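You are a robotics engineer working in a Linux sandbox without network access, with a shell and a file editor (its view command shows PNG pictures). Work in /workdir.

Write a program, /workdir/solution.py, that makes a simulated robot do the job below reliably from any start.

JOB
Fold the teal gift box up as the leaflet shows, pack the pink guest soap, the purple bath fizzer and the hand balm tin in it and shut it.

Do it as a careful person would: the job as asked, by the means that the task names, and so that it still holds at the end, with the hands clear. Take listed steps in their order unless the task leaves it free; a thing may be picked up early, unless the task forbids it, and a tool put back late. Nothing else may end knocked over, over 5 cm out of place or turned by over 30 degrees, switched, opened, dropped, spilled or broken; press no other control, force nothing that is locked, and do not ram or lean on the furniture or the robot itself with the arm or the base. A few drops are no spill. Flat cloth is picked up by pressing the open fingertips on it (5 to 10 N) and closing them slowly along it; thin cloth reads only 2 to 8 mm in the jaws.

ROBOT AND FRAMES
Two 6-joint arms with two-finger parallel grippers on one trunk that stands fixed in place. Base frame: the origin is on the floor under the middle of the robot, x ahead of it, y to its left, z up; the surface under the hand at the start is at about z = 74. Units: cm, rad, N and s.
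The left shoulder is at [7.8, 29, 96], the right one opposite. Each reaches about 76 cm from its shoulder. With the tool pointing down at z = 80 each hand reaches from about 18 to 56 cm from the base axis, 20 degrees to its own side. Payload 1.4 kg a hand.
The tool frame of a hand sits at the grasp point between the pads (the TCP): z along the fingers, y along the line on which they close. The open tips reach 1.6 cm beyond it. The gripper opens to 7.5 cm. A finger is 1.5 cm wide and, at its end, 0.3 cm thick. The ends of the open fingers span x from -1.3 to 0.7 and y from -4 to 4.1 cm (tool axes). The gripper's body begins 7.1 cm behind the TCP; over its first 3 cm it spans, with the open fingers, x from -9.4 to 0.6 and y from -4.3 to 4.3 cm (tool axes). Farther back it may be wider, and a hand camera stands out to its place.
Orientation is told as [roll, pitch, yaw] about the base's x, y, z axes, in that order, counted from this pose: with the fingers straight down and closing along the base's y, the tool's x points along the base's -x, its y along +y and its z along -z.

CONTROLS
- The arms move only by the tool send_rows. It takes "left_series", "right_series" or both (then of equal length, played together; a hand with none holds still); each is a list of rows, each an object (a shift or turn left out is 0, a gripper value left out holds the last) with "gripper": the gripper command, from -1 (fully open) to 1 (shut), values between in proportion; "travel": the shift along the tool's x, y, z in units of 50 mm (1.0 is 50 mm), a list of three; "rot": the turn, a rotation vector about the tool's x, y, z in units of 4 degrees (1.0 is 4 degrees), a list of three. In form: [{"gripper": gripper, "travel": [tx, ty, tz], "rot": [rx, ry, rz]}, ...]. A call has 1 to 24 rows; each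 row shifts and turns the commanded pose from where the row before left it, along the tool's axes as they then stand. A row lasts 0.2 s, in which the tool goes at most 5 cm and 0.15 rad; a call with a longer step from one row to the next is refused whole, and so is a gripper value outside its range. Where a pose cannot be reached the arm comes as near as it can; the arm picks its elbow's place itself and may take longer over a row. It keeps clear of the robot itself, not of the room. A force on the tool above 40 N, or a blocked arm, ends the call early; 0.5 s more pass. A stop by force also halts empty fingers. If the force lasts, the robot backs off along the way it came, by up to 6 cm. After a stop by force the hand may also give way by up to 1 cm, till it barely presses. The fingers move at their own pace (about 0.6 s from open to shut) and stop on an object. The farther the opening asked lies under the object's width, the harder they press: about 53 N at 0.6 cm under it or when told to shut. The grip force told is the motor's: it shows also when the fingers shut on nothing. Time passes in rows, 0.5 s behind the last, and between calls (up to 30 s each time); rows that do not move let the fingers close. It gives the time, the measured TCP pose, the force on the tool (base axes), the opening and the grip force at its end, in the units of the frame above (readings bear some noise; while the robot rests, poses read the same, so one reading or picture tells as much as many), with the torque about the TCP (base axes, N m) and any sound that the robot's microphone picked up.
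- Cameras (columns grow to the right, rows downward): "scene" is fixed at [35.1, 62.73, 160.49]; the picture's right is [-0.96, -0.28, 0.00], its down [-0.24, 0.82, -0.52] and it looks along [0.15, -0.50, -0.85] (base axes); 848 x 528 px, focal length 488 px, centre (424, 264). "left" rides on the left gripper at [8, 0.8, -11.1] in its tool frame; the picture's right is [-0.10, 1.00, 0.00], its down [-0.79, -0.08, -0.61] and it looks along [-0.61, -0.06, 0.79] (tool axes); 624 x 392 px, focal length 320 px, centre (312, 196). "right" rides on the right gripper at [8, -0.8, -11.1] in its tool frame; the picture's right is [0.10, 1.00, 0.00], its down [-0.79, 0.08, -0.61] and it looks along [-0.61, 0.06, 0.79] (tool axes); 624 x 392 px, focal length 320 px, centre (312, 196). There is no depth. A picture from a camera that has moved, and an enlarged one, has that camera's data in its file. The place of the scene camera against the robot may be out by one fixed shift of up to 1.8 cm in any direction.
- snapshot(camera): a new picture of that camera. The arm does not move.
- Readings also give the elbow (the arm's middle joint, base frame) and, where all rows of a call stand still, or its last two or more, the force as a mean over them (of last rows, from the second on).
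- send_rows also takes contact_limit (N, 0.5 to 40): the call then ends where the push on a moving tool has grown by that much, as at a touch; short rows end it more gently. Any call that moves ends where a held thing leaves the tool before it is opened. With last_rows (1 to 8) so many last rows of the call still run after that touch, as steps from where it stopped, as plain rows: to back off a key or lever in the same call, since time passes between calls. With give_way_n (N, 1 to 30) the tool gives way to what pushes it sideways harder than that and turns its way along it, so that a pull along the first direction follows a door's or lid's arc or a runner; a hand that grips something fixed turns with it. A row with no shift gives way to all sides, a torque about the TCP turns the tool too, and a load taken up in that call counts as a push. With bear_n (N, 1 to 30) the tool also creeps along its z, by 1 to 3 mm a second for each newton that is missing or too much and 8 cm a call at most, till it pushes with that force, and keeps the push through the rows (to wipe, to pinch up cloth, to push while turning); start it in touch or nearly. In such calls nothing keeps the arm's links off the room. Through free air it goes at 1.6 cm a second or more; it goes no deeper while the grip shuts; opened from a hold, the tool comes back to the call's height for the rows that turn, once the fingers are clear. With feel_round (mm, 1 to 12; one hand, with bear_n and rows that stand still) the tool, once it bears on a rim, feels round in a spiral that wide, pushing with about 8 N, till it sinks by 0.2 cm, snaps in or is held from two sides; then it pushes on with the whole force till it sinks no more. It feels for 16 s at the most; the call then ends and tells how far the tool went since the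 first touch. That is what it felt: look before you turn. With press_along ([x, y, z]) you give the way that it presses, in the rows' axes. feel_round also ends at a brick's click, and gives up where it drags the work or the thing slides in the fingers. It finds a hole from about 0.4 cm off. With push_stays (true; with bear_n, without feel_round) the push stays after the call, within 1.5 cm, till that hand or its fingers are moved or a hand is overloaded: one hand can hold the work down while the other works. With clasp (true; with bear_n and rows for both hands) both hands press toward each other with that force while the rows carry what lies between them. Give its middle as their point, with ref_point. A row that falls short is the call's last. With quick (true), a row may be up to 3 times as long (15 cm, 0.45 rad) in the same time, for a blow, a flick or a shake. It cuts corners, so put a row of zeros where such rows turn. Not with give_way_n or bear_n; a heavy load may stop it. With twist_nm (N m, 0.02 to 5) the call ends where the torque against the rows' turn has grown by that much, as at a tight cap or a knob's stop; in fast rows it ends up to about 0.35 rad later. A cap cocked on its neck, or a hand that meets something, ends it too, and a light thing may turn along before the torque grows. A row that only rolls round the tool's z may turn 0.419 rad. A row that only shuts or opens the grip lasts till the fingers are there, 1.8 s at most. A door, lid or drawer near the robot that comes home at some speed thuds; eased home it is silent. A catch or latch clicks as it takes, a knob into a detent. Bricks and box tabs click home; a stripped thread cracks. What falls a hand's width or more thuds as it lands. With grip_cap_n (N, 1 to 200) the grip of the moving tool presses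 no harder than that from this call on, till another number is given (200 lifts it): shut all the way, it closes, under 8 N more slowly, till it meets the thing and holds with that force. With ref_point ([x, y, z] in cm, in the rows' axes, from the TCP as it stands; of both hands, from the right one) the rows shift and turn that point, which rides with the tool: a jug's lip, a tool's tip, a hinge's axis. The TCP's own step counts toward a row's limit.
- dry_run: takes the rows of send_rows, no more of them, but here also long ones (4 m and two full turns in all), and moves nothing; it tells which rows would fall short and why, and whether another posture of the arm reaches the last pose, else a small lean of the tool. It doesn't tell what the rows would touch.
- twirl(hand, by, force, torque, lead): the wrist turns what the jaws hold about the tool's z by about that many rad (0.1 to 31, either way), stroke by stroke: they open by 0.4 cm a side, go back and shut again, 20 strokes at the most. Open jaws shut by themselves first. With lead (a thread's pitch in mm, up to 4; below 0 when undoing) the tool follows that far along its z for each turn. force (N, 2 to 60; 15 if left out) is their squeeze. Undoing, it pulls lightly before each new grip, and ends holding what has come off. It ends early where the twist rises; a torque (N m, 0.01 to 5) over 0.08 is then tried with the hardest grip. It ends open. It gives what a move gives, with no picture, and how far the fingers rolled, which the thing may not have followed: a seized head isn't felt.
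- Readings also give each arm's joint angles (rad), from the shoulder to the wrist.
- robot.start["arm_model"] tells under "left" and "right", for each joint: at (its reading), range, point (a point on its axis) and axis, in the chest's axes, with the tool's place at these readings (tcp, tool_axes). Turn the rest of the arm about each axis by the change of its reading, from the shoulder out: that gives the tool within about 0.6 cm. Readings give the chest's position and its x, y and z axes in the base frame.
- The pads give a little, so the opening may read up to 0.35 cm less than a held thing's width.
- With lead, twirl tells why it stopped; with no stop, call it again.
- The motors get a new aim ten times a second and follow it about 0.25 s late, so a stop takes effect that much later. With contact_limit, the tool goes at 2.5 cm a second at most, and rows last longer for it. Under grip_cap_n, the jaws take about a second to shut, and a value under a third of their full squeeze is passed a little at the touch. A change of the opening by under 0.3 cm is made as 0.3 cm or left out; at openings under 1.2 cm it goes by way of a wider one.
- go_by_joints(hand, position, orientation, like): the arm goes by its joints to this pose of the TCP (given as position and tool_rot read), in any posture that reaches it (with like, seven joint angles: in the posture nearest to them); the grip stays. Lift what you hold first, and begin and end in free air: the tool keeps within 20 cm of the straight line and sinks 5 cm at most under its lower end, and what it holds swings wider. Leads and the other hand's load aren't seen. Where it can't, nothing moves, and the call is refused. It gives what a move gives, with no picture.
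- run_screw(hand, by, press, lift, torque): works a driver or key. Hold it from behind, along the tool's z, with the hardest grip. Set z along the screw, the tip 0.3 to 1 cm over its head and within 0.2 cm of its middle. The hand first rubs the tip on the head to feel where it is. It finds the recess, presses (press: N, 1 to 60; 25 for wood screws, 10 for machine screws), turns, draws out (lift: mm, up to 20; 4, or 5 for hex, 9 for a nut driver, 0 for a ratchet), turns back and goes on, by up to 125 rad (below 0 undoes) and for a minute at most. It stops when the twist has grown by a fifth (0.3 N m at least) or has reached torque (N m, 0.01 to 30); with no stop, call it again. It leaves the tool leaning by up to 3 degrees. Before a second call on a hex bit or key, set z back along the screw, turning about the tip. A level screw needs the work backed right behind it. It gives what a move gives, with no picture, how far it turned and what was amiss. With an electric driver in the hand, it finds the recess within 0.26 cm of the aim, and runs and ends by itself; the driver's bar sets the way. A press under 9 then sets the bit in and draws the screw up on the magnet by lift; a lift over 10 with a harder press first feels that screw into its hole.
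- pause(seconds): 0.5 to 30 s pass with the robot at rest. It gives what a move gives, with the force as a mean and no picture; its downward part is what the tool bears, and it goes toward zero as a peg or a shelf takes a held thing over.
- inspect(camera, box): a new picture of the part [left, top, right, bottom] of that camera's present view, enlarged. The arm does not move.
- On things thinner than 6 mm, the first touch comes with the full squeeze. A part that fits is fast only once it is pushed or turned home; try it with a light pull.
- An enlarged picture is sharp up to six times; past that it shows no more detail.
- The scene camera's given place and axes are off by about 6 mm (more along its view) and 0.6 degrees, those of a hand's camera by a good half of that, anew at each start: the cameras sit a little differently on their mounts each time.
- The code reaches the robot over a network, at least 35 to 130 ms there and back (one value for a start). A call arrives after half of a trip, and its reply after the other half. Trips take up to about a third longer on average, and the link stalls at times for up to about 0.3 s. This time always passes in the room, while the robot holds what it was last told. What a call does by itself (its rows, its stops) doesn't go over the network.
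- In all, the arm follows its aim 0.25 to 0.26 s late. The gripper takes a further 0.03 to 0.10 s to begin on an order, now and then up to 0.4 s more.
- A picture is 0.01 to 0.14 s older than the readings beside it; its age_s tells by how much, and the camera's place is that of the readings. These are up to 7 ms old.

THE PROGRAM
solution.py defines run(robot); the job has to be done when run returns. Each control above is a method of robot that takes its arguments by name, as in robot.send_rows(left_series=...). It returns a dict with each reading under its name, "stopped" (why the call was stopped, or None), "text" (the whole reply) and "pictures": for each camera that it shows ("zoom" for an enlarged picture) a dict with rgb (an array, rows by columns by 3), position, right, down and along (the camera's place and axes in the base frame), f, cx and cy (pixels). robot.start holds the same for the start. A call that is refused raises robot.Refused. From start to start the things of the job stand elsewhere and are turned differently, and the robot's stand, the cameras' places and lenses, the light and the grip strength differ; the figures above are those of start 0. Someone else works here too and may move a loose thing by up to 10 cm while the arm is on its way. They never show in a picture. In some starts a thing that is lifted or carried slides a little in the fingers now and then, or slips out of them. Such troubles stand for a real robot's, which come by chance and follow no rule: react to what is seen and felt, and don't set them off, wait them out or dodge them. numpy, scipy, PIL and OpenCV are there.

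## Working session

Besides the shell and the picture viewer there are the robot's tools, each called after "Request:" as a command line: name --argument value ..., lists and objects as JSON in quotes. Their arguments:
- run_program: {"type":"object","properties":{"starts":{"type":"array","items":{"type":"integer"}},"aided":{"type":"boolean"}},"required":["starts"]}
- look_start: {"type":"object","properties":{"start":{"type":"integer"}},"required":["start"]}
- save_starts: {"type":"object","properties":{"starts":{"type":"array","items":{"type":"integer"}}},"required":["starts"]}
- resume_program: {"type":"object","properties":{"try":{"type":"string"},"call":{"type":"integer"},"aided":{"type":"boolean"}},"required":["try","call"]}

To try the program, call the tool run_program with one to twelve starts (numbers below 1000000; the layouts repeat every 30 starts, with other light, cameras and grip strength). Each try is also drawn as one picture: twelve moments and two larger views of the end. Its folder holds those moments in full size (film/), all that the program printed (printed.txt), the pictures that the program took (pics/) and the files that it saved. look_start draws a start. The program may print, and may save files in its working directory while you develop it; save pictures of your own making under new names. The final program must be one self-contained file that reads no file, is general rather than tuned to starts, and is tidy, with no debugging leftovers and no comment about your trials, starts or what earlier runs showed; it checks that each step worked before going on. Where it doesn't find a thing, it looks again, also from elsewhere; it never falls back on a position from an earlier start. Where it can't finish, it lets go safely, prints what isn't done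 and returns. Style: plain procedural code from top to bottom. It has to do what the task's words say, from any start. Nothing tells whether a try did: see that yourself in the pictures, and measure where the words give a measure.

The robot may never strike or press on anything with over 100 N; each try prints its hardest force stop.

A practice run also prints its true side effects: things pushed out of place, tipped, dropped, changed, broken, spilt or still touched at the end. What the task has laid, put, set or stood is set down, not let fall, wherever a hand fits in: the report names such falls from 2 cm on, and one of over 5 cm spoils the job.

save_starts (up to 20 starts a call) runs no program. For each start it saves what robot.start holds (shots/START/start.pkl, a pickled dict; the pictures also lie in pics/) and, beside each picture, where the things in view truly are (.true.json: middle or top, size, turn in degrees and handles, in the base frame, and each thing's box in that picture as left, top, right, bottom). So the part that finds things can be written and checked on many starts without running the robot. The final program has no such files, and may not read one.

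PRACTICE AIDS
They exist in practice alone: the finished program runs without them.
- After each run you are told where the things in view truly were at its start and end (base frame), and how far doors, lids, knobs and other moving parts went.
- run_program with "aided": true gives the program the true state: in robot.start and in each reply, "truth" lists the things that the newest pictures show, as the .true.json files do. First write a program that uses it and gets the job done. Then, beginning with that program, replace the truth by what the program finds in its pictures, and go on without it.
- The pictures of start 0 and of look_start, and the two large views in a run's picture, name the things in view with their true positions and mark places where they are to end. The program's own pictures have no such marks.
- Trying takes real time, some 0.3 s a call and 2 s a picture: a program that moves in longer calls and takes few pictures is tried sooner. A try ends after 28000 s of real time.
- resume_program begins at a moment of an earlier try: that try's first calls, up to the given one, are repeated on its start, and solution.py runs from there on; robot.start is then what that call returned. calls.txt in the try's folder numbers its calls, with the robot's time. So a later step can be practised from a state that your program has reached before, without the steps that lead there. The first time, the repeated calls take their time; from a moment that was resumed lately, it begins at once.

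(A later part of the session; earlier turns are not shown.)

```bash
cd /workdir; cat src/a_core.py src/b_model.py src/d_move.py
```

```text
"""Folds the teal gift box as its leaflet shows, packs the soap, the fizzer and the tin, and shuts it.

The arms are first calibrated on the flat blank. After each step a jointed model of the box is
fitted to both hand cameras' pictures, and the step is repeated if its creases aren't as they
should be. A RuntimeError stands for a step that went wrong. Units: cm, N, degrees.
"""
import re

import numpy as np
import cv2
from scipy.spatial.transform import Rotation

TABLE = 74.0
HANDS = ("left", "right")
SIDE = {"left": 1, "right": -1}
TIP = np.array([0.0, 0.0, 1.6])           # middle of the shut fingertips, tool frame
APEXES = np.array([[0.55, -3.9, 1.6], [0.55, 3.9, 1.6]])    # the open fingertips' corners on the camera's side
SHOULDER = {hand: np.array([6.0, 30.0 * SIDE[hand]]) for hand in HANDS}
UP = np.array([0.0, 0.0, 1.0])
TEAL = 0.3                                # log(green / red) above which a pixel is card


# ---------------------------------------------------------------- geometry

def unit(v):
    v = np.asarray(v, float)
    return v / np.linalg.norm(v)


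def cross(a, b):
    return np.array([a[1] * b[2] - a[2] * b[1], a[2] * b[0] - a[0] * b[2], a[0] * b[1] - a[1] * b[0]])


def turn(vec):
    """Rotation matrix of a rotation vector (rad)."""
    return cv2.Rodrigues(np.asarray(vec, float))[0]


def turn_vec(rot):
    return Rotation.from_matrix(rot).as_rotvec()


def pose(rot=None, at=(0, 0, 0)):
    T = np.eye(4)
    if rot is not None:
        T[:3, :3] = rot
    T[:3, 3] = at
    return T


def inv(T):
    return pose(T[:3, :3].T, -T[:3, :3].T @ T[:3, 3])


def apply(T, points):
    return np.asarray(points, float) @ T[:3, :3].T + T[:3, 3]


def about(point, vec):
    """Pose that turns by a rotation vector about an axis through a point."""
    rot = turn(vec)
    return pose(rot, point - rot @ point)


def nudge(x):
    """Pose of a shift and a rotation vector."""
    return pose(turn(x[3:]), x[:3])


def flat_pose(x, y, yaw_deg):
    return pose(turn(UP * np.radians(yaw_deg)), (x, y, TABLE))


def bearing(v):
    return np.degrees(np.arctan2(v[1], v[0]))


def yaw_of(T):
    return bearing(T[:, 0])


def wrap(deg):
    return (deg + 180.0) % 360.0 - 180.0


def blend(A, B, t):
    rot = A[:3, :3] @ turn(t * turn_vec(A[:3, :3].T @ B[:3, :3]))
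    return pose(rot, A[:3, 3] + t * (B[:3, 3] - A[:3, 3]))


def heading(deg):
    return np.array([np.cos(np.radians(deg)), np.sin(np.radians(deg)), 0.0])


def swing(rot, lean, toward):
    """Swings the fingers by `lean` degrees toward the direction `toward`."""
    return turn(cross(heading(toward), UP) * np.radians(lean)) @ rot


def aim(face, lean=0.0, toward=0.0):
    """Tool axes: fingers down and camera on the side `face` (degrees about z), then swung."""
    x = heading(face)
    return swing(np.stack([x, cross(-UP, x), -UP], axis=1), lean, toward)


def low_corner(rot, aside=0.0):
    """The lowest corner of a fingertip that stands `aside` of the tool's middle, in the tool frame."""
    return np.array([-0.55 * np.sign(rot[2, 0]), aside, TIP[2]])


def backed(T, distance):
    return T @ pose(None, (0, 0, -distance))


def raised(T, height):
    return pose(None, (0, 0, height)) @ T


def tool_at(point, rot, on_tool=TIP):
    """Tool pose that brings the point `on_tool` to `point`."""
    return pose(rot, np.asarray(point, float) - rot @ on_tool)


# ---------------------------------------------------------------- arms

def other(hand):
    return HANDS[hand == "left"]


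def make_arm(start, hand):
    model = start["arm_model"][hand]
    used = [0, 1, 3, 4, 5, 6]
    chest = pose(np.array(start["chest axes"]).T, start["chest position"])
    u, _, vt = np.linalg.svd(np.array(model["tool_axes"]).T)
    return {"at": np.array(model["at"])[used], "range": np.array(model["range"])[used],
            "point": apply(chest, np.array(model["point"])[used]),
            "axis": np.array([unit(chest[:3, :3] @ model["axis"][i]) for i in used]),
            "tool": chest @ pose(u @ vt, model["tcp"])}


def forward(arm, q):
    """Tool pose, and a point and the direction of each joint's axis."""
    T = np.eye(4)
    points, axes = [], []
    for p, a, d in zip(arm["point"], arm["axis"], q - arm["at"]):
        points.append(T[:3, :3] @ p + T[:3, 3])
        axes.append(T[:3, :3] @ a)
        T = T @ about(p, a * d)
    return T @ arm["tool"], np.array(points), np.array(axes)


def solve_joints(arm, goal, q, limits=None):
    """Joint angles nearest to a tool pose, and by how much (cm) they miss it."""
    q = np.array(q, float)
    low, high = (arm["range"] if limits is None else limits).T
    for _ in range(40):
        T, points, axes = forward(arm, q)
        err = np.r_[goal[:3, 3] - T[:3, 3], 15 * turn_vec(goal[:3, :3] @ T[:3, :3].T)]
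        miss = np.linalg.norm(err)
        if miss < 0.02:
            break
        J = np.vstack([np.cross(axes, T[:3, 3] - points).T, 15 * axes.T])
        slope = J.T @ err
        J = J * ~(((q <= low) & (slope < 0)) | ((q >= high) & (slope > 0)))
        step = np.linalg.solve(J.T @ J + 0.5 * np.eye(6), J.T @ err)
        moved = np.clip(q + step * 0.4 / max(0.4, np.abs(step).max()), low, high)
        if np.abs(moved - q).max() < 2e-4:
            break
        q = moved
    return q, miss


def read_pose(reply, hand):
    rot = Rotation.from_euler("xyz", reply[hand + "_tool_rot"]).as_matrix()
    return pose(rot @ np.diag([-1.0, 1.0, -1.0]), reply[hand + "_position"])


def read_joints(reply, hand):
    return np.array(reply[hand + "_joint angles"])[[0, 1, 3, 4, 5, 6]]


# ---------------------------------------------------------------- the blank

THICK = 0.26
MIDDLE = np.array([0.0, 5.6, 0.0])        # the blank's centre of mass


def mirrored(outline):
    return [(-u, v) for u, v in reversed(outline)]


def both_halves(half):
    return half + mirrored(half)


def make_panels():
    """Each panel of the flat blank: parent, a point of its crease, the crease's direction, outline.
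    Box frame: origin under the middle of the floor, u across, v toward the lid, z up."""
    panels = {"floor": (None, (0, 0), (1, 0, 0), both_halves([(9.65, -8.15), (9.65, 8.15)])),
              "front": ("floor", (0, -8.15), (-1, 0, 0), both_halves([(9.75, -13.45), (9.7, -8.15)])),
              "top": ("front", (0, -13.45), (-1, 0, 0), both_halves([(9.3, -14.2), (9.3, -13.45)])),
              "inner": ("top", (0, -14.2), (-1, 0, 0),
                        both_halves([(3.4, -19.3), (3.8, -19.62), (6.8, -19.62), (7.2, -19.3),
                                     (9.0, -19.3), (9.3, -14.2)])),
              "back": ("floor", (0, 8.15), (1, 0, 0), both_halves([(9.6, 8.15), (9.6, 13.45)])),
              "lid": ("back", (0, 13.45), (1, 0, 0), both_halves([(9.2, 13.45), (9.2, 28.8)])),
              "flap": ("lid", (0, 28.8), (1, 0, 0), both_halves([(8.65, 28.8), (7.5, 33.25)]))}
    for s, sign in (("+", 1), ("-", -1)):
        for name, parent, at, axis, outline in (
                ("side", "floor", (9.65, 0), (0, -sign, 0), [(9.65, -7.9), (14.9, -7.9), (14.9, 7.9), (9.65, 7.9)]),
                ("front ear", "side" + s, (0, -7.9), (-1, 0, 0),
                 [(9.9, -7.9), (9.9, -13.85), (13.65, -13.85), (14.7, -11.8), (14.7, -7.9)]),
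                ("back ear", "side" + s, (0, 7.9), (1, 0, 0),
                 [(14.7, 7.9), (14.7, 11.8), (13.65, 13.85), (9.9, 13.85), (9.9, 7.9)]),
                ("wing", "lid", (9.2, 0), (0, -sign, 0),
                 [(9.2, 14.1), (9.9, 14.2), (10.75, 14.65), (11.7, 15.6), (12.75, 17.25), (13.6, 19.0),
                  (13.6, 26.3), (9.2, 28.2)])):
            panels[name + s] = (parent, (sign * at[0], at[1]), axis, outline if sign > 0 else mirrored(outline))
    return {name: {"parent": parent, "crease": np.array([*at, THICK / 2]), "axis": np.array(axis, float),
                   "outline": np.array(outline)} for name, (parent, at, axis, outline) in panels.items()}


PANELS = make_panels()
CREASES = list(PANELS)[1:]
LID_CREASE = np.array([0, 8.15, 5.43])    # with the back wall upright
SLOTS = [np.array([(a, -7.85), (a, -7.35), (b, -7.35), (b, -7.85)]) for a, b in ((3.55, 7.15), (-7.15, -3.55))]


def hinge(name, angle):
    return about(PANELS[name]["crease"], PANELS[name]["axis"] * np.radians(angle))


def panel_poses(folds):
    """Pose of each panel in the box frame, for the creases' angles. A box that is bent at its back
    crease rocks on it: either the tray lies on the table, or the lid does and the tray is hanging."""
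    poses = {"floor": hinge("back", -folds["back"] if folds.get("hanging") else 0)}
    for name in CREASES:
        parent = poses[PANELS[name]["parent"]]
        poses[name] = parent @ hinge(name, folds[name]) if folds.get(name) else parent
    return poses


def panel_corners(poses):
    return [p["outline"] @ T[:3, :2].T + T[:3, 2] * THICK / 2 + T[:3, 3] for p, T in zip(PANELS.values(), poses.values())]


def inside(points, outline):
    """Which 2-D points lie in a polygon."""
    a, b = outline, np.roll(outline, -1, axis=0)
    x, y = points[:, :1], points[:, 1:2]
    slope = (b[:, 0] - a[:, 0]) / (b[:, 1] - a[:, 1] + 1e-12)
    return (((a[:, 1] > y) != (b[:, 1] > y)) & (x < a[:, 0] + slope * (y - a[:, 1]))).sum(1) % 2 == 1


def make_rim(spacing=0.6):
    """Points along all panels' outlines: panel index, place, outward normal, and whether it is a crease."""
    index, places, normals = [], [], []
    loops = [(i, p["outline"]) for i, p in enumerate(PANELS.values())] + [(0, slot) for slot in SLOTS]
    for i, outline in loops:
        for a, b in zip(outline, np.roll(outline, -1, axis=0)):
            count = int(round(np.linalg.norm(b - a) / spacing))
            for t in (np.arange(count) + 0.5) / max(count, 1):
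                index.append(i)
                places.append([*(a + t * (b - a)), THICK / 2])
                normals.append(unit([b[1] - a[1], a[0] - b[0], 0]))
    index, places, normals = np.array(index), np.array(places), np.array(normals)
    beyond = (places + 0.05 * normals)[:, :2]
    crease = np.any([inside(beyond, p["outline"]) & (index != i) for i, p in enumerate(PANELS.values())], axis=0)
    return {"panel": index, "at": places, "out": normals, "crease": crease}


RIM = make_rim()


# ---------------------------------------------------------------- moving

STIFFNESS = np.array([80.0, 80, 80, 10, 10, 10])          # of the joints' control, N m per rad
FLEX = np.radians([0.15, 0.05, 0.02, 0.6, 0.55, 0.4])      # beyond the motors, rad per N m
FRICTION = np.array([0.4, 0.7, 0.7, 0.06, 0.06, 0.06])    # N m
NO_PUSH = np.zeros(3)


def connect(robot):
    """All that the program knows of the robot, the table, the box and the things to pack."""
    start = robot.start
    return {"robot": robot, "reply": start, "clicks": 0,
            "arm": {h: make_arm(start, h) for h in HANDS},
            "command": {h: read_pose(start, h) for h in HANDS},
            "width": {h: start[h + "_grip_width"] for h in HANDS},
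            "aim": {}, "unsure": set(), "tip": {h: TIP for h in HANDS},
            "dq": {h: np.zeros(6) for h in HANDS}, "mount": {h: np.zeros(6) for h in HANDS},
            "cast": {}, "wood": {}, "folds": dict.fromkeys(CREASES, 0.0) | {"hanging": False}, "things": {}}


def motor_torque(rig, hand):
    q = read_joints(rig["reply"], hand)
    return STIFFNESS * (solve_joints(rig["arm"][hand], rig["command"][hand], q)[0] - q)


def joints(rig, hand):
    """The true joint angles."""
    return read_joints(rig["reply"], hand) + rig["dq"][hand] - FLEX * motor_torque(rig, hand)


def actual(rig, hand):
    arm, reply = rig["arm"][hand], rig["reply"]
    return forward(arm, joints(rig, hand))[0] @ inv(forward(arm, read_joints(reply, hand))[0]) @ read_pose(reply, hand)


def levers(arm, q, tip):
    """Joint torques (N m) per newton at the fingertips."""
    T, points, axes = forward(arm, q)
    return np.cross(axes, apply(T, tip) - points) / 100


def felt(rig, hand):
    """The force that the fingertips exert, from how far the joints lag behind their command."""
    lever = levers(rig["arm"][hand], read_joints(rig["reply"], hand), rig["tip"][hand])
    return np.linalg.lstsq(lever / FRICTION[:, None], motor_torque(rig, hand) / FRICTION, rcond=None)[0]


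def aimed(rig, hand):
    return rig["aim"].get(hand) or (actual(rig, hand), NO_PUSH, rig["width"][hand])


def limits(rig, hand):
    """The range of the true joint angles that moves are planned in: short of the ends, the elbow never straight."""
    span = rig["arm"][hand]["range"] + rig["dq"][hand][:, None] + (0.05, -0.05)
    span[2, 0] = 0.55
    return span


def command_for(rig, hand, q, push):
    """The pose to command so that the arm stands at the true joint angles q and exerts the force `push`."""
    arm = rig["arm"][hand]
    return forward(arm, q - rig["dq"][hand] + levers(arm, q, rig["tip"][hand]) @ push * (1 / STIFFNESS + FLEX))[0]


def rows_between(A, B, step=4.9, twist=0.145):
    d = inv(A) @ B
    return max(1, int(np.ceil(max(np.linalg.norm(d[:3, 3]) / step, np.linalg.norm(turn_vec(d[:3, :3])) / twist) - 1e-6)))


def send(rig, commands, **options):
    """Plays equally long lists of (commanded pose, opening) for one or both hands."""
    rows, poses = {h: [] for h in commands}, {h: [rig["command"][h]] for h in commands}
    for goals in zip(*commands.values()):
        count = max(rows_between(poses[h][-1], goal) for h, (goal, _) in zip(commands, goals))
        for hand, (goal, width) in zip(commands, goals):
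            first, rig["width"][hand] = poses[hand][-1], width
            for t in (np.arange(count) + 1) / count:
                poses[hand].append(blend(first, goal, t))
                step = inv(poses[hand][-2]) @ poses[hand][-1]
                rows[hand].append({"travel": (step[:3, 3] / 5).tolist(), "gripper": float(np.clip(1 - width / 3.75, -1, 1)),
                                   "rot": (np.degrees(turn_vec(step[:3, :3])) / 4).tolist()})
    for first in range(0, len(rows[hand]), 24):
        reply = rig["reply"] = rig["robot"].send_rows(**{h + "_series": r[first:first + 24] for h, r in rows.items()}, **options)
        short = re.search(r"\(row (\d+):[^)]*short by ([\d.]+) cm", reply["text"])
        for hand in commands:
            rig["command"][hand] = poses[hand][:first + 25][-1]
            if short:
                A, B = poses[hand][first + int(short[1]) - 1:][:2]
                rig["command"][hand] = blend(B, A, min(1, float(short[2]) / max(0.1, np.linalg.norm(B[:3, 3] - A[:3, 3]))))
            if reply["stopped"]:
                rig["command"][hand] = read_pose(reply, hand)
        rig["clicks"] += sum(line.count("click") for line in re.findall(r"heard: (.*)", reply["text"]))
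        if short or reply["stopped"]:
            rig["unsure"] |= set(commands)
            rig["aim"].clear()
            raise RuntimeError(reply["stopped"] or "an arm fell short of its way")


def glide(rig, paths, step=2.5, **options):
    """Moves through waypoints (tool pose, force to exert, opening or None), `step` cm a row."""
    commands = {h: [] for h in paths}
    last = {h: aimed(rig, h) for h in paths}
    q = {h: joints(rig, h) for h in paths}
    for k in range(max(len(p) for p in paths.values())):
        goals = {h: p[min(k, len(p) - 1)] for h, p in paths.items()}
        goals = {h: (T, push, last[h][2] if width is None else width) for h, (T, push, width) in goals.items()}
        count = max(max(rows_between(last[h][0], goals[h][0], step, min(0.13, 0.08 * step + 0.03)),
                        int(np.ceil(np.linalg.norm(goals[h][1] - last[h][1]) / (4 * step)))) for h in paths)
        for h in paths:
            (A, push_a, width_a), (B, push_b, width_b) = last[h], goals[h]
            for t in (np.arange(count) + 1) / count:
                q[h] = solve_joints(rig["arm"][h], blend(A, B, t), q[h], limits(rig, h))[0]
                commands[h].append((command_for(rig, h, q[h], push_a + t * (push_b - push_a)), width_a + t * (width_b - width_a)))
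        last = goals
    rig["aim"].update(last)
    send(rig, commands, **options)


def best_joints(rig, hand, T, q=None):
    """Joint angles for a pose, with the wrist rolled whichever way reaches it, and their miss."""
    q = joints(rig, hand) if q is None else q
    best = None
    for roll in (q[5], -1.4, 0, 1.4):
        found = solve_joints(rig["arm"][hand], T, np.r_[q[:5], roll], limits(rig, hand))
        if best is None or found[1] < best[1] - 0.05:
            best = found
        if found[1] < 0.05:
            break
    return best


def reaches(rig, hand, T):
    q, miss = best_joints(rig, hand, T)
    return miss < 0.1 and q[2] > 0.7


def plain(T, width=None):
    return T, NO_PUSH, width


def transit(rig, goals):
    """Goes up till clear of the box, over to each goal by the joints, and down to it."""
    height = max(8, 3.5 + np.concatenate(panel_corners(panel_poses(rig["folds"])))[:, 2].max())
    paths = {}
    for hand, (T, _, width) in goals.items():
        arm, now = rig["arm"][hand], actual(rig, hand)
        first, last = (raised(P, max(0, TABLE + height + TIP[2] - P[2, 3])) for P in (now, T))
        qa = solve_joints(arm, first, joints(rig, hand), limits(rig, hand))[0]
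        qb = best_joints(rig, hand, last, qa)[0]
        paths[hand] = [plain(now), plain(forward(arm, qa)[0])]
        paths[hand] += [plain(forward(arm, qa + t * (qb - qa))[0], width) for t in (0.25, 0.5, 0.75, 1)] + [plain(T)] * 2
    glide(rig, paths, 3.5)


def make_room(rig, hand, y):
    """Parks the other hand, unless it is well clear of this one's work at y."""
    s = -SIDE[hand]
    if s * actual(rig, other(hand))[1, 3] < min(s * y + 24, 33):
        transit(rig, {other(hand): plain(tool_at((28, 35 * s, 94), aim(180 - 20 * s)))})


def grip(rig, hand, width, **options):
    """Moves the fingers alone, and gives the opening that they come to."""
    rig["aim"][hand] = (*aimed(rig, hand)[:2], width)
    send(rig, {hand: [(rig["command"][hand], width)]}, **options)
    return rig["reply"][hand + "_grip_width"]


def let_go(rig, hand, width=3.0):
    grip(rig, hand, width)
    glide(rig, {hand: [plain(backed(aimed(rig, hand)[0], 4))]}, 2)


def retreat(rig, hand, distance):
    now = actual(rig, hand)
    glide(rig, {hand: [plain(backed(now, 0.5)), plain(backed(now, distance))]})


def stay(rig, hand):
    """Tells the arm to stand where it is, so that its commanded pose is known again after a stop."""
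    reply = rig["reply"]
    try:
        rig["reply"] = rig["robot"].go_by_joints(hand=hand, position=list(reply[hand + "_position"]),
                                                 orientation=list(reply[hand + "_tool_rot"]), like=list(reply[hand + "_joint angles"]))
    except rig["robot"].Refused:
        return
    rig["command"][hand] = read_pose(reply, hand)
    rig["aim"].pop(hand, None)
    rig["unsure"].discard(hand)


def stand_clear(rig):
    """After a mishap: both hands let go and draw back."""
    for hand in ("right", "left") * 2:
        try:
            if hand in rig["unsure"]:
                stay(rig, hand)
            if actual(rig, hand)[2, 3] < TABLE + 8 or rig["reply"][hand + "_gripper_force"] > 3 or hand in rig["unsure"]:
                opening = rig["reply"][hand + "_grip_width"]
                grip(rig, hand, min(7.5, opening + 3.5) if opening > 0.1 else 1.2)
                retreat(rig, hand, 8)
        except RuntimeError as error:
            print(f"The {hand} hand was held up in drawing back: {error}")
    for hand in list(rig["unsure"]):
        stay(rig, hand)
```

```bash
cd /workdir; cat src/i_fold.py
```

```text
# ---------------------------------------------------------------- handling the card

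def way(rig, hand, point, rot, push=NO_PUSH, width=None, tip=None):
    """A waypoint from the fingertip's place, the tool's axes and the force in the box frame."""
    return rig["box"] @ tool_at(point, rot, rig["tip"][hand] if tip is None else tip), rig["box"][:3, :3] @ push, width


def tip_now(rig, hand):
    return apply(inv(rig["box"]) @ actual(rig, hand), rig["tip"][hand])


def spoke(out, angle):
    """Direction of a panel that has turned up from the direction `out`, and the direction in which it turns on."""
    c, s = heading(angle)[:2]
    return out * c + UP * s, UP * c - out * s


def leaning_out(rig, hand, point, rot, tip):
    """The tool's axes in the box frame, leant away from the shoulder as far as it takes to reach the point."""
    away = bearing(apply(rig["box"], point)[:2] - SHOULDER[hand]) - yaw_of(rig["box"])
    for lean in range(0, 28, 3):
        if reaches(rig, hand, rig["box"] @ tool_at(point, swing(rot, lean, away), tip)):
            return swing(rot, lean, away)
    return rot


def hold_down(rig, hand, at, rot, force):
    """Presses a point of the blank onto the table with the shut fingertips."""
    point = np.array([*at, 0.3])
    name = next(name for name, panel in PANELS.items() if inside(point[None, :2], panel["outline"]))
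    rig["tip"][hand] = low_corner(rot)
    rot = leaning_out(rig, hand, point, rot, rig["tip"][hand])
    transit(rig, {hand: way(rig, hand, apply(panel_poses(rig["folds"])[name], point) + 1.5 * UP, rot, width=0),
                  other(hand): lookout(rig, other(hand), 28, HOME[other(hand)][1] - 14 * SIDE[hand])})
    glide(rig, {hand: [way(rig, hand, point, rot), way(rig, hand, point, rot, -force * UP)]}, 0.8)
    if abs(tip_now(rig, hand)[2] - 0.3) > 1.2:
        raise RuntimeError("the card isn't held down")


def arc(rig, hand, centre, out, radius, rot, angles, forces):
    """Waypoints on which a fingertip pushes a panel round its crease."""
    path = []
    for t in np.linspace(0, 1, int(abs(angles[1] - angles[0]) / 12) + 2)[1:]:
        along, onward = spoke(out, np.interp(t, (0, 1), angles))
        path.append(way(rig, hand, centre + along * radius - onward * THICK / 2, rot, onward * np.interp(t, (0, 1), forces)))
    return path


def catch_edge(rig, hand, edge, out, rot, width, push):
    """Sets the inside of one open finger against an edge of the card. Gives the fingertip's place."""
    rig["tip"][hand] = low_corner(rot, width / 2 * np.sign(rot[:, 1] @ out))
    flat = edge[2] < 1.4
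    start = edge + 1.8 * out - (edge[2] + 0.17 if flat else 0.9) * UP
    transit(rig, {hand: way(rig, hand, start + 1.8 * UP, rot, width=width)})
    if not flat:
        glide(rig, {hand: [way(rig, hand, start, rot), way(rig, hand, start - 1.8 * out, rot)]}, 1)
        return tip_now(rig, hand)
    glide(rig, {hand: [way(rig, hand, start, rot), way(rig, hand, start, rot, -3 * UP)]}, 1)
    down = tip_now(rig, hand)
    past = np.r_[(edge - 1.2 * out)[:2], down[2]]
    weight = -2.5 * UP * (on_table(rig, apply(rig["box"], edge)) > 0)
    glide(rig, {hand: [way(rig, hand, down, rot, weight - 2 * out), way(rig, hand, past, rot, weight - 2.5 * out)]}, 0.8)
    glide(rig, {hand: [way(rig, hand, tip_now(rig, hand), rot, 0.6 * weight - push * out)]}, 0.8)
    if abs((tip_now(rig, hand) - edge) @ out) > 1.2:
        raise RuntimeError("the finger missed the card's edge")
    return tip_now(rig, hand)


def raise_panel(rig, hand, name, crease, length, rot, width, push, radius):
    """Takes a panel by its free edge and turns it up. Gives a point of its crease, its direction when flat, and the tool's axes."""
    out, begin = cross(PANELS[name]["axis"], UP) * -1, max(rig["folds"][name], 0)
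    centre = np.array([*crease, THICK / 2])
    side = np.sign(rot[:, 1] @ out)
    rot = leaning_out(rig, hand, centre + (length + 1.8) * out, rot, low_corner(rot, width / 2 * side))
    if begin < 20:
        centre, begin = catch_edge(rig, hand, centre + length * out, out, rot, width, push) - length * out, 0
    else:
        catch_edge(rig, hand, centre + length * spoke(out, min(begin, 80))[0], out, rot, width, push)
    path = []
    for angle in (5, 10, 15, 20, 20, 30, 35, 35, 50, 60, 70, 80):
        along, onward = spoke(out, angle)
        late = np.clip((angle - 35) / 45, 0, 1)
        opening = width + late * (2.5 - width)
        force = onward * push / 5 * min(0.3 + angle / 4, 4.5 - late) - along * push * np.clip((60 - angle) / 40, 0, 1)
        tip = low_corner(rot, opening / 2 * side)
        if angle >= min(begin, 80):
            path.append(way(rig, hand, centre + along * (length + late * (radius - length)), rot, force, opening, tip))
    glide(rig, {hand: path}, 0.6)
    rig["tip"][hand] = tip
    return np.r_[centre[:2], 0.2], out, rot


def tip_angle(rig, hand, centre, out):
    """How far the fingertip has come round a crease."""
    offset = tip_now(rig, hand) - centre
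    return 90 - bearing((offset[2], offset @ out))


def push_over(rig, hand, centre, out, radius, rot, goal):
    """Pushes a raised panel on round its crease in short steps, each from where the fingertip has got to."""
    for _ in range(14):
        angle = tip_angle(rig, hand, centre, out)
        force = felt(rig, hand) @ rig["box"][:3, :3] @ spoke(out, angle)[1]
        if angle > goal - 5 or force > 9:
            return
        along, onward = spoke(out, min(angle + 65 / radius, goal + 3))
        glide(rig, {hand: [way(rig, hand, centre + radius * along, rot, max(force, 2.5) * onward)]}, 1.5)


def pinch_pose(folds, name, point, into, camera):
    """Tool pose in the box frame that has a panel between its fingers. `point`, the fingers' direction
    `into` and the side that the camera is on are given on the flat blank."""
    z = heading(into)
    x = cross(UP, z) * np.sign(cross(UP, z)[:2] @ camera)
    return panel_poses(folds)[name] @ pose(np.stack([x, cross(z, x), z], axis=1), (*point, THICK / 2))


def pinch(rig, hand, T, force):
    rig["tip"][hand] = TIP
    transit(rig, {hand: plain(backed(T, 4), 4.5)})
    glide(rig, {hand: [plain(T)]}, 1.5)
    if not 0.1 < grip(rig, hand, 0, grip_cap_n=force) < 0.7:
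        raise RuntimeError("the card isn't in the fingers")


def pinch_side(rig, hand, side, v, lean):
    """Takes a side wall. Gives the tool's pose in the box frame."""
    name = "side" + "+-"[side < 0]
    held = pinch_pose({**rig["folds"], name: 89}, name, (14.4 * side, v), 90 + side * (90 + lean * SIDE[hand]), (0, SIDE[hand]))
    pinch(rig, hand, rig["box"] @ held, 25)
    return held


def drag_once(rig, goal):
    y = (rig["box"][1, 3], goal[1, 3])
    hand = "left" if sum(y) > 0 else "right"
    make_room(rig, hand, min(y) if hand == "left" else max(y))
    held = pinch_side(rig, hand, -1, 2, 34 if rig["folds"]["back"] > 8 else 20)
    try:
        glide(rig, {hand: [plain(blend(rig["box"], goal, t) @ held) for t in np.linspace(0, 1, 5)]}, 1.2)
    finally:
        now = actual(rig, hand) @ inv(held)
        rig["box"] = flat_pose(*now[:2, 3], yaw_of(now))
    let_go(rig, hand)


def drag_box(rig, goal):
    """Draws the box by its near side wall till it is at its place."""
    for _ in range(4):
        if misplacement(rig["box"], goal) < 0.8:
            return
        carry_out(rig, "moving the box", lambda: drag_once(rig, goal), {})
    raise RuntimeError("the box didn't come to its place")


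def break_crease(rig, name, holder, at, rot, side):
    """Holds a panel down and tips the rest of the box up, so that the panel's edge stays a little off the table."""
    hand = other(holder)
    hold_down(rig, holder, at, rot, 16)
    held = pinch_side(rig, hand, side, 5, 40)
    angles = np.r_[np.linspace(0, 37, 5), 37, 37, np.linspace(37, 0, 5)]
    glide(rig, {hand: [(rig["box"] @ hinge(name, -a) @ held, 0.8 * UP * (k < 7), None) for k, a in enumerate(angles)]})
    let_go(rig, hand)


# ---------------------------------------------------------------- the leaflet's steps

def tip_blank(rig, side):
    """Holds one side wall down and lifts the blank's other edge, which starts that wall's crease."""
    hand = "left" if side < 0 else "right"
    out, face = heading(90 + 90 * side), 180 + 90 * side
    hold_down(rig, other(hand), (11.5 * side, side), aim(face + 180, 20, face), 12)
    edge, rot = np.array([-14.9 * side, -2 * side, THICK / 2]), swing(aim(face, 27.5 + 2.5 * side, face + 180), 8, 90 - 90 * side)
    rot = leaning_out(rig, hand, edge + 1.8 * out, rot, low_corner(rot, 3.75 * np.sign(rot[:, 1] @ out)))
    centre = catch_edge(rig, hand, edge, out, rot, 7.5, 4.5) - 24.55 * out
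    path = []
    for angle, lift in ((1, 0.5), (5, 0.8), (15, 1.2), (30, 1.2), (30, 1.2), (30, 1.2), (15, 0.6), (4, 0)):
        along, onward = spoke(out, angle)
        path.append(way(rig, hand, centre + 24.55 * along, rot, lift * onward - 4.5 * along))
    glide(rig, {hand: path}, 1.1)
    glide(rig, {hand: [way(rig, hand, tip_now(rig, hand) + 1.5 * out, rot)]}, 1)


def fold_side(rig, side):
    """Turns a side wall up and presses it far over, so that it springs back to upright."""
    if side < 0:
        hand, rot, width = "right", swing(aim(270, 30, 90), 15, 0), 4
        hold_down(rig, "left", (3, 2), swing(aim(90, 35, 270), 20, 180), 20)
    else:
        hand, rot, width = "left", swing(aim(90, 25, 270), 10, 180), 7
        hold_down(rig, "right", (-2, 1), swing(aim(270, 20, 90), 30, 0), 20)
    centre, out, rot = raise_panel(rig, hand, "side" + "+-"[side < 0], (9.65 * side, 3 * side), 5.25, rot, width, 5, 4.1)
    push_over(rig, hand, centre, out, 4.2, rot, 130)
    for force in (12, 17, 21, 25, 29):
        angle = tip_angle(rig, hand, centre, out)
        if angle > 158:
            break
        along, onward = spoke(out, angle + 5)
        glide(rig, {hand: [way(rig, hand, centre + 4.3 * along, rot, force * unit(onward - 0.3 * UP))]}, 0.8)
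    glide(rig, {hand: arc(rig, hand, centre, out, 4.3, rot, (150, 140), (3, 3))
                + arc(rig, hand, centre, out, 4.3, rot, (140, 75), (2, 0))}, 1)


def fold_ear(rig, side, end):
    """Twists an ear far inward, so that it springs back to square."""
    hand, wall = "left" if end > 0 else "right", "side" + "+-"[side < 0]
    name = ("back" if end > 0 else "front") + " ear" + wall[-1]

    def held(angle, wall_angle=88):
        point, into = ((14.85, 12.1 * end), 180 + 6 * end) if side > 0 else ((-14.4, 10.9 * end), 0)
        return rig["box"] @ pinch_pose({wall: wall_angle, name: angle}, name, point, into, (0, end * side))

    hold_down(rig, other(hand), (3, -16.7 * end), aim(180 + 90 * end, 35, 180 - 90 * end), 12)
    now = held(rig["folds"][name], rig["folds"][wall])
    for begin in rig["folds"][name] + np.arange(0, 80, 4):
        if best_joints(rig, hand, backed(pose(held(begin)[:3, :3], now[:3, 3]), 2))[1] < 0.3:
            break
    pinch(rig, hand, pose(held(begin)[:3, :3], now[:3, 3]), 20)
    glide(rig, {hand: [plain(held(a)) for a in np.r_[np.arange(begin, 160, 14), 160, 160, np.linspace(160, 90, 6)]]}, 1.5)
    let_go(rig, hand, 2.5)


def raise_front(rig):
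    """Pushes the inner wall up and over, which takes the front wall and its top along. The right hand stays on it, open."""
    hand, folds, rot = "right", rig["folds"], swing(aim(180, 25, 90), 8, 0)

    def on_inner(front, v, gap, moment=0):
        T = panel_poses({**folds, "front": front})["inner"]
        point = apply(T, (1.5 - front / 23, v, -gap))
        lever = max(3, (PANELS["front"]["crease"] - point) @ T[:3, 1])
        return way(rig, hand, (*point[:2], max(point[2], 0.3)), rot, T[:3, 2] * moment / lever + T[:3, 1] * moment / 14, 0)

    hold_down(rig, "left", (2, 2), aim(90, 40, 270), 22)
    rig["tip"][hand] = TIP
    begin = folds["front"]
    start = on_inner(begin, -22 if begin < 25 else -18.5, 3)
    transit(rig, {hand: plain(raised(start[0], 2), 0)})
    glide(rig, {hand: [start, on_inner(begin, -17.4, 1.5)]
                + [on_inner(a, np.interp(a, (50, 84), (-17.4, -16.2)), 0, 22) for a in np.linspace(min(begin + 8, 80), 84, 8)]}, 1)
    top, up, rot = np.array([-2, -8.15, 5.43]), tip_now(rig, hand), aim(180, 14, 0)
    radius, begin = np.linalg.norm((up - top)[1:]), bearing((top[1] - up[1], up[2] - top[2])) % 360
    push = 3 * spoke(heading(270), begin)[1]
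    glide(rig, {hand: [way(rig, hand, up, rot, push), way(rig, hand, up, rot, push, 7.5, low_corner(rot, 3.8))]}, 0.6)
    rig["tip"][hand] = low_corner(rot, 4)
    radius = np.clip(radius, 2, 4)
    glide(rig, {hand: arc(rig, hand, top, heading(270), radius, rot, (min(begin, 165), 175), (22 / radius, 34 / radius))}, 1)


def fold_front(rig):
    """Raises the front wall, rolls its top over the ears and pinches the inner wall against it."""
    hand, rot = "right", aim(180, 14, 0)
    raise_front(rig)
    retreat(rig, "left", 12)
    for angle, force in ((5, 11), (30, 12), (50, 12), (65, 10), (72, 5), (72, 0)):
        v, z = (3.5 + angle / 90) * heading(-angle)[:2] + (-7.3, 5.5)
        width = v + 8.3 + np.interp(angle, (0, 72), (1, 0))
        rig["tip"][hand] = low_corner(rot, width / 2)
        try:
            glide(rig, {hand: [way(rig, hand, (-2.4, v, z), rot, -force * UP, width)]}, 0.5, grip_cap_n=55)
        except RuntimeError:                  # the card gives way between the jaws
            stay(rig, hand)
    down = tip_now(rig, hand)
    rig["tip"][hand] = low_corner(rot)
    glide(rig, {hand: [way(rig, hand, (down[0], -7.8, down[2]), rot, width=0)] * 3})
    if not 0.7 < grip(rig, hand, 0) < 1.3:
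        raise RuntimeError("the inner wall didn't come down")
    let_go(rig, hand, 2.5)


def seat_tabs(rig):
    """Takes the double wall lightly and slides the fingers down it till the inner wall's tabs click."""
    hand, rot = "right", aim(180, 14, 0)
    rig["tip"][hand] = low_corner(rot)
    transit(rig, {hand: way(rig, hand, (0, -7.8, 7), rot, width=5)})
    for u, squeeze in ((0, 8), (3, 6), (-3, 11)):
        glide(rig, {hand: [way(rig, hand, (u, -7.8, 4), rot), way(rig, hand, (u, -7.8, 2.3), rot)]}, 1.2)
        grip(rig, hand, 2.2)
        grip(rig, hand, 0, grip_cap_n=squeeze)
        for force in (14, 18, 22, 25, 28, 31):
            height = tip_now(rig, hand)[2]
            if rig["clicks"] < 2 and height > 1:
                glide(rig, {hand: [way(rig, hand, (u, -7.8, height), rot, -force * UP)] * 3}, 0.8)
        glide(rig, {hand: [plain(actual(rig, hand))]})
        grip(rig, hand, 3.5)
        if rig["clicks"] >= 2:
            return
    raise RuntimeError("the tabs didn't click")


def fold_back(rig):
    """Holds the lid down and tips the tray up against the back wall; the tray then stays hanging."""
    hand, rot, path = "right", aim(180, 30, 90), []
    hold_down(rig, "left", (0, 16), aim(90, 35, 270), 20)
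    rig["tip"][hand] = TIP
    for angle, lift, push, radius in [(0, 0, 0, 19), (0, 0, 0, 16.9), (0, 0.5, 5, 16.9), (0, 0.5, 5, 16.9)] + [
            (a, 1.7, 5, 16.9) for a in (5, 15, 30, 45, 60, 75, 92, 92, 92)] + [(70, 0.5, 3, 16.9), (50, 0, 2, 16.9), (48, 0, 0, 19)]:
        along, onward = spoke(heading(270), angle + 11.6)
        path.append(way(rig, hand, PANELS["back"]["crease"] + radius * along, rot, lift * onward - push * along, 0))
    transit(rig, {hand: path[0]})
    glide(rig, {hand: path[1:]}, 1.3)
    retreat(rig, hand, 5)


def fold_lid_panel(rig, name):
    """Bends a wing or the flap of the lid. The flap keeps some spring, which later holds the lid shut."""
    hand, side = "left", -PANELS[name]["axis"][1]
    crease, rot = (((9.2 * side, 24.2), swing(aim(90, 36, 270), 12 * side, 180)) if side else
                   ((3, 28.8), swing(aim(180, 25, 270), 8, 0)))
    hold_down(rig, "right", (2 if side < 0 else -1, 19), aim(180, 32, 90), 22)
    centre, out, rot = raise_panel(rig, hand, name, crease, 4.4, rot, 7, 5.5 if side else 6.5, 3.1)
    push_over(rig, hand, centre, out, 3.3, rot, 152 if side else 125)
    if side:
        glide(rig, {hand: [way(rig, hand, centre - 3 * out + 0.4 * UP, rot, -force * UP) for force in [4] + [10] * 16 + [3]]}, 1)
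    glide(rig, {hand: arc(rig, hand, centre, out, 3.2, rot, (165, 82) if side else (125, 55), (2, 0))}, 1)


def set_tray_down(rig):
    """Rocks the hanging tray back onto its floor, which lifts the lid."""
    hand = "right"
    held = pinch_side(rig, hand, -1, 2, 35)
    glide(rig, {hand: [plain(rig["box"] @ hinge("back", a) @ held) for a in np.linspace(0, rig["folds"]["back"], 5)]}, 2)
    let_go(rig, hand)


def raise_lid(rig):
    """The left hand brings the lid over, while the right stops the tray: one finger on the table, one at the front wall."""
    left, brace, back = aim(180, 45, 270), aim(180, 55, 90), heading(90)
    upper, stop = TIP + (0, 2.3 * np.sign(brace[2, 1]), 0), np.array([0, -10.6, 0])
    rig["tip"] = {"left": TIP, "right": upper * (1, -1, 1)}
    begin, bend = rig["folds"]["back"], rig["folds"]["lid"]

    def behind(angle, gap, moment):
        T = panel_poses({"back": angle, "lid": bend})["lid"]
        point = apply(T, (0, np.interp(angle + bend, (55, 88, 100), (26.4, 20.2, 15.5)), -gap))
        return way(rig, "left", point, left, T[:3, 2] * moment / max(4.5, (point - PANELS["back"]["crease"]) @ T[:3, 1]), 0)

    start = behind(begin, min(4, begin / 7), 0)
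    transit(rig, {"left": plain(pose(None, 6 * rig["box"][:3, 1] + UP) @ start[0], 0),
                  "right": way(rig, "right", stop + (0, -2, 2), brace, width=4)})
    glide(rig, {"left": [start], "right": [way(rig, "right", stop + 0.6 * UP, brace), way(rig, "right", stop, brace),
                                           way(rig, "right", stop, brace, back - 12 * UP)]}, 1.3)
    glide(rig, {"left": [behind(angle, 0, 24) for angle in np.linspace(begin, 88, 12)]}, 1.5)
    push_over(rig, "left", LID_CREASE, back, 6.2, left, 151)
    front, before = apply(inv(rig["box"]) @ actual(rig, "right"), upper)[1], tip_now(rig, "left")[1]
    glide(rig, {"right": [way(rig, "right", stop, brace)] + [way(rig, "right", stop + (0, -2, 2), brace)] * 4}, 1.5)
    rig["box"] = rig["box"] @ pose(None, np.clip(front + 8.3 + tip_now(rig, "left")[1] - before, -2.5, 1) * back)


def shut_lid(rig):
    """The right hand bends the flap in behind the front wall, and the left presses the lid home."""
    left, right, back = aim(180, 45, 270), aim(180, 25, 90), heading(90)
    raise_lid(rig)
    radius = np.clip(np.linalg.norm((tip_now(rig, "left") - LID_CREASE)[1:]), 5, 6.5)

    def on_lid(angle, force, outward=0.0):
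        along, onward = spoke(back, 90 + angle)
        return way(rig, "left", LID_CREASE + radius * along - 0.45 * onward, left, force * onward + outward * along)

    def on_flap(angle, bend, force, below):
        edge = LID_CREASE + 15.3 * spoke(back, 90 + angle)[0] + 4.45 * spoke(back, 90 + angle + bend)[0]
        return way(rig, "right", edge - 0.45 * back - below * UP, right, force * back)

    rig["tip"]["right"] = TIP
    glide(rig, {"right": [way(rig, "right", (0, -14, 6), aim(180, 45, 90), width=0), on_flap(62, 20, 0, 3.5), on_flap(62, 53, 0, 1)]}, 1.5)
    for angle, bend, force, below in ((62, 75, 3, 1), (62, 95, 4.5, 1), (63, 112, 5, 1), (67, 110, 5, 1),
                                      (72, 108, 5, 0.9), (76, 106, 5, 0), (80, 104, 4.5, -0.7), (82, 102, 4, -1)):
        glide(rig, {"right": [on_flap(angle, bend, force, below)], "left": [on_lid(angle, 4.3 + 0.3 * (angle - 62), 0.3 * force)]}, 0.8)
    glide(rig, {"right": [way(rig, "right", (0, -8, 8), right), way(rig, "right", (0, -12, 9), right)]}, 1.5)
    glide(rig, {"left": [on_lid(85, 10), on_lid(90, 14), on_lid(90, 14)]}, 0.8)
    glide(rig, {"left": [on_lid(90, 0), way(rig, "left", (0, 14, 16), left)]})
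```

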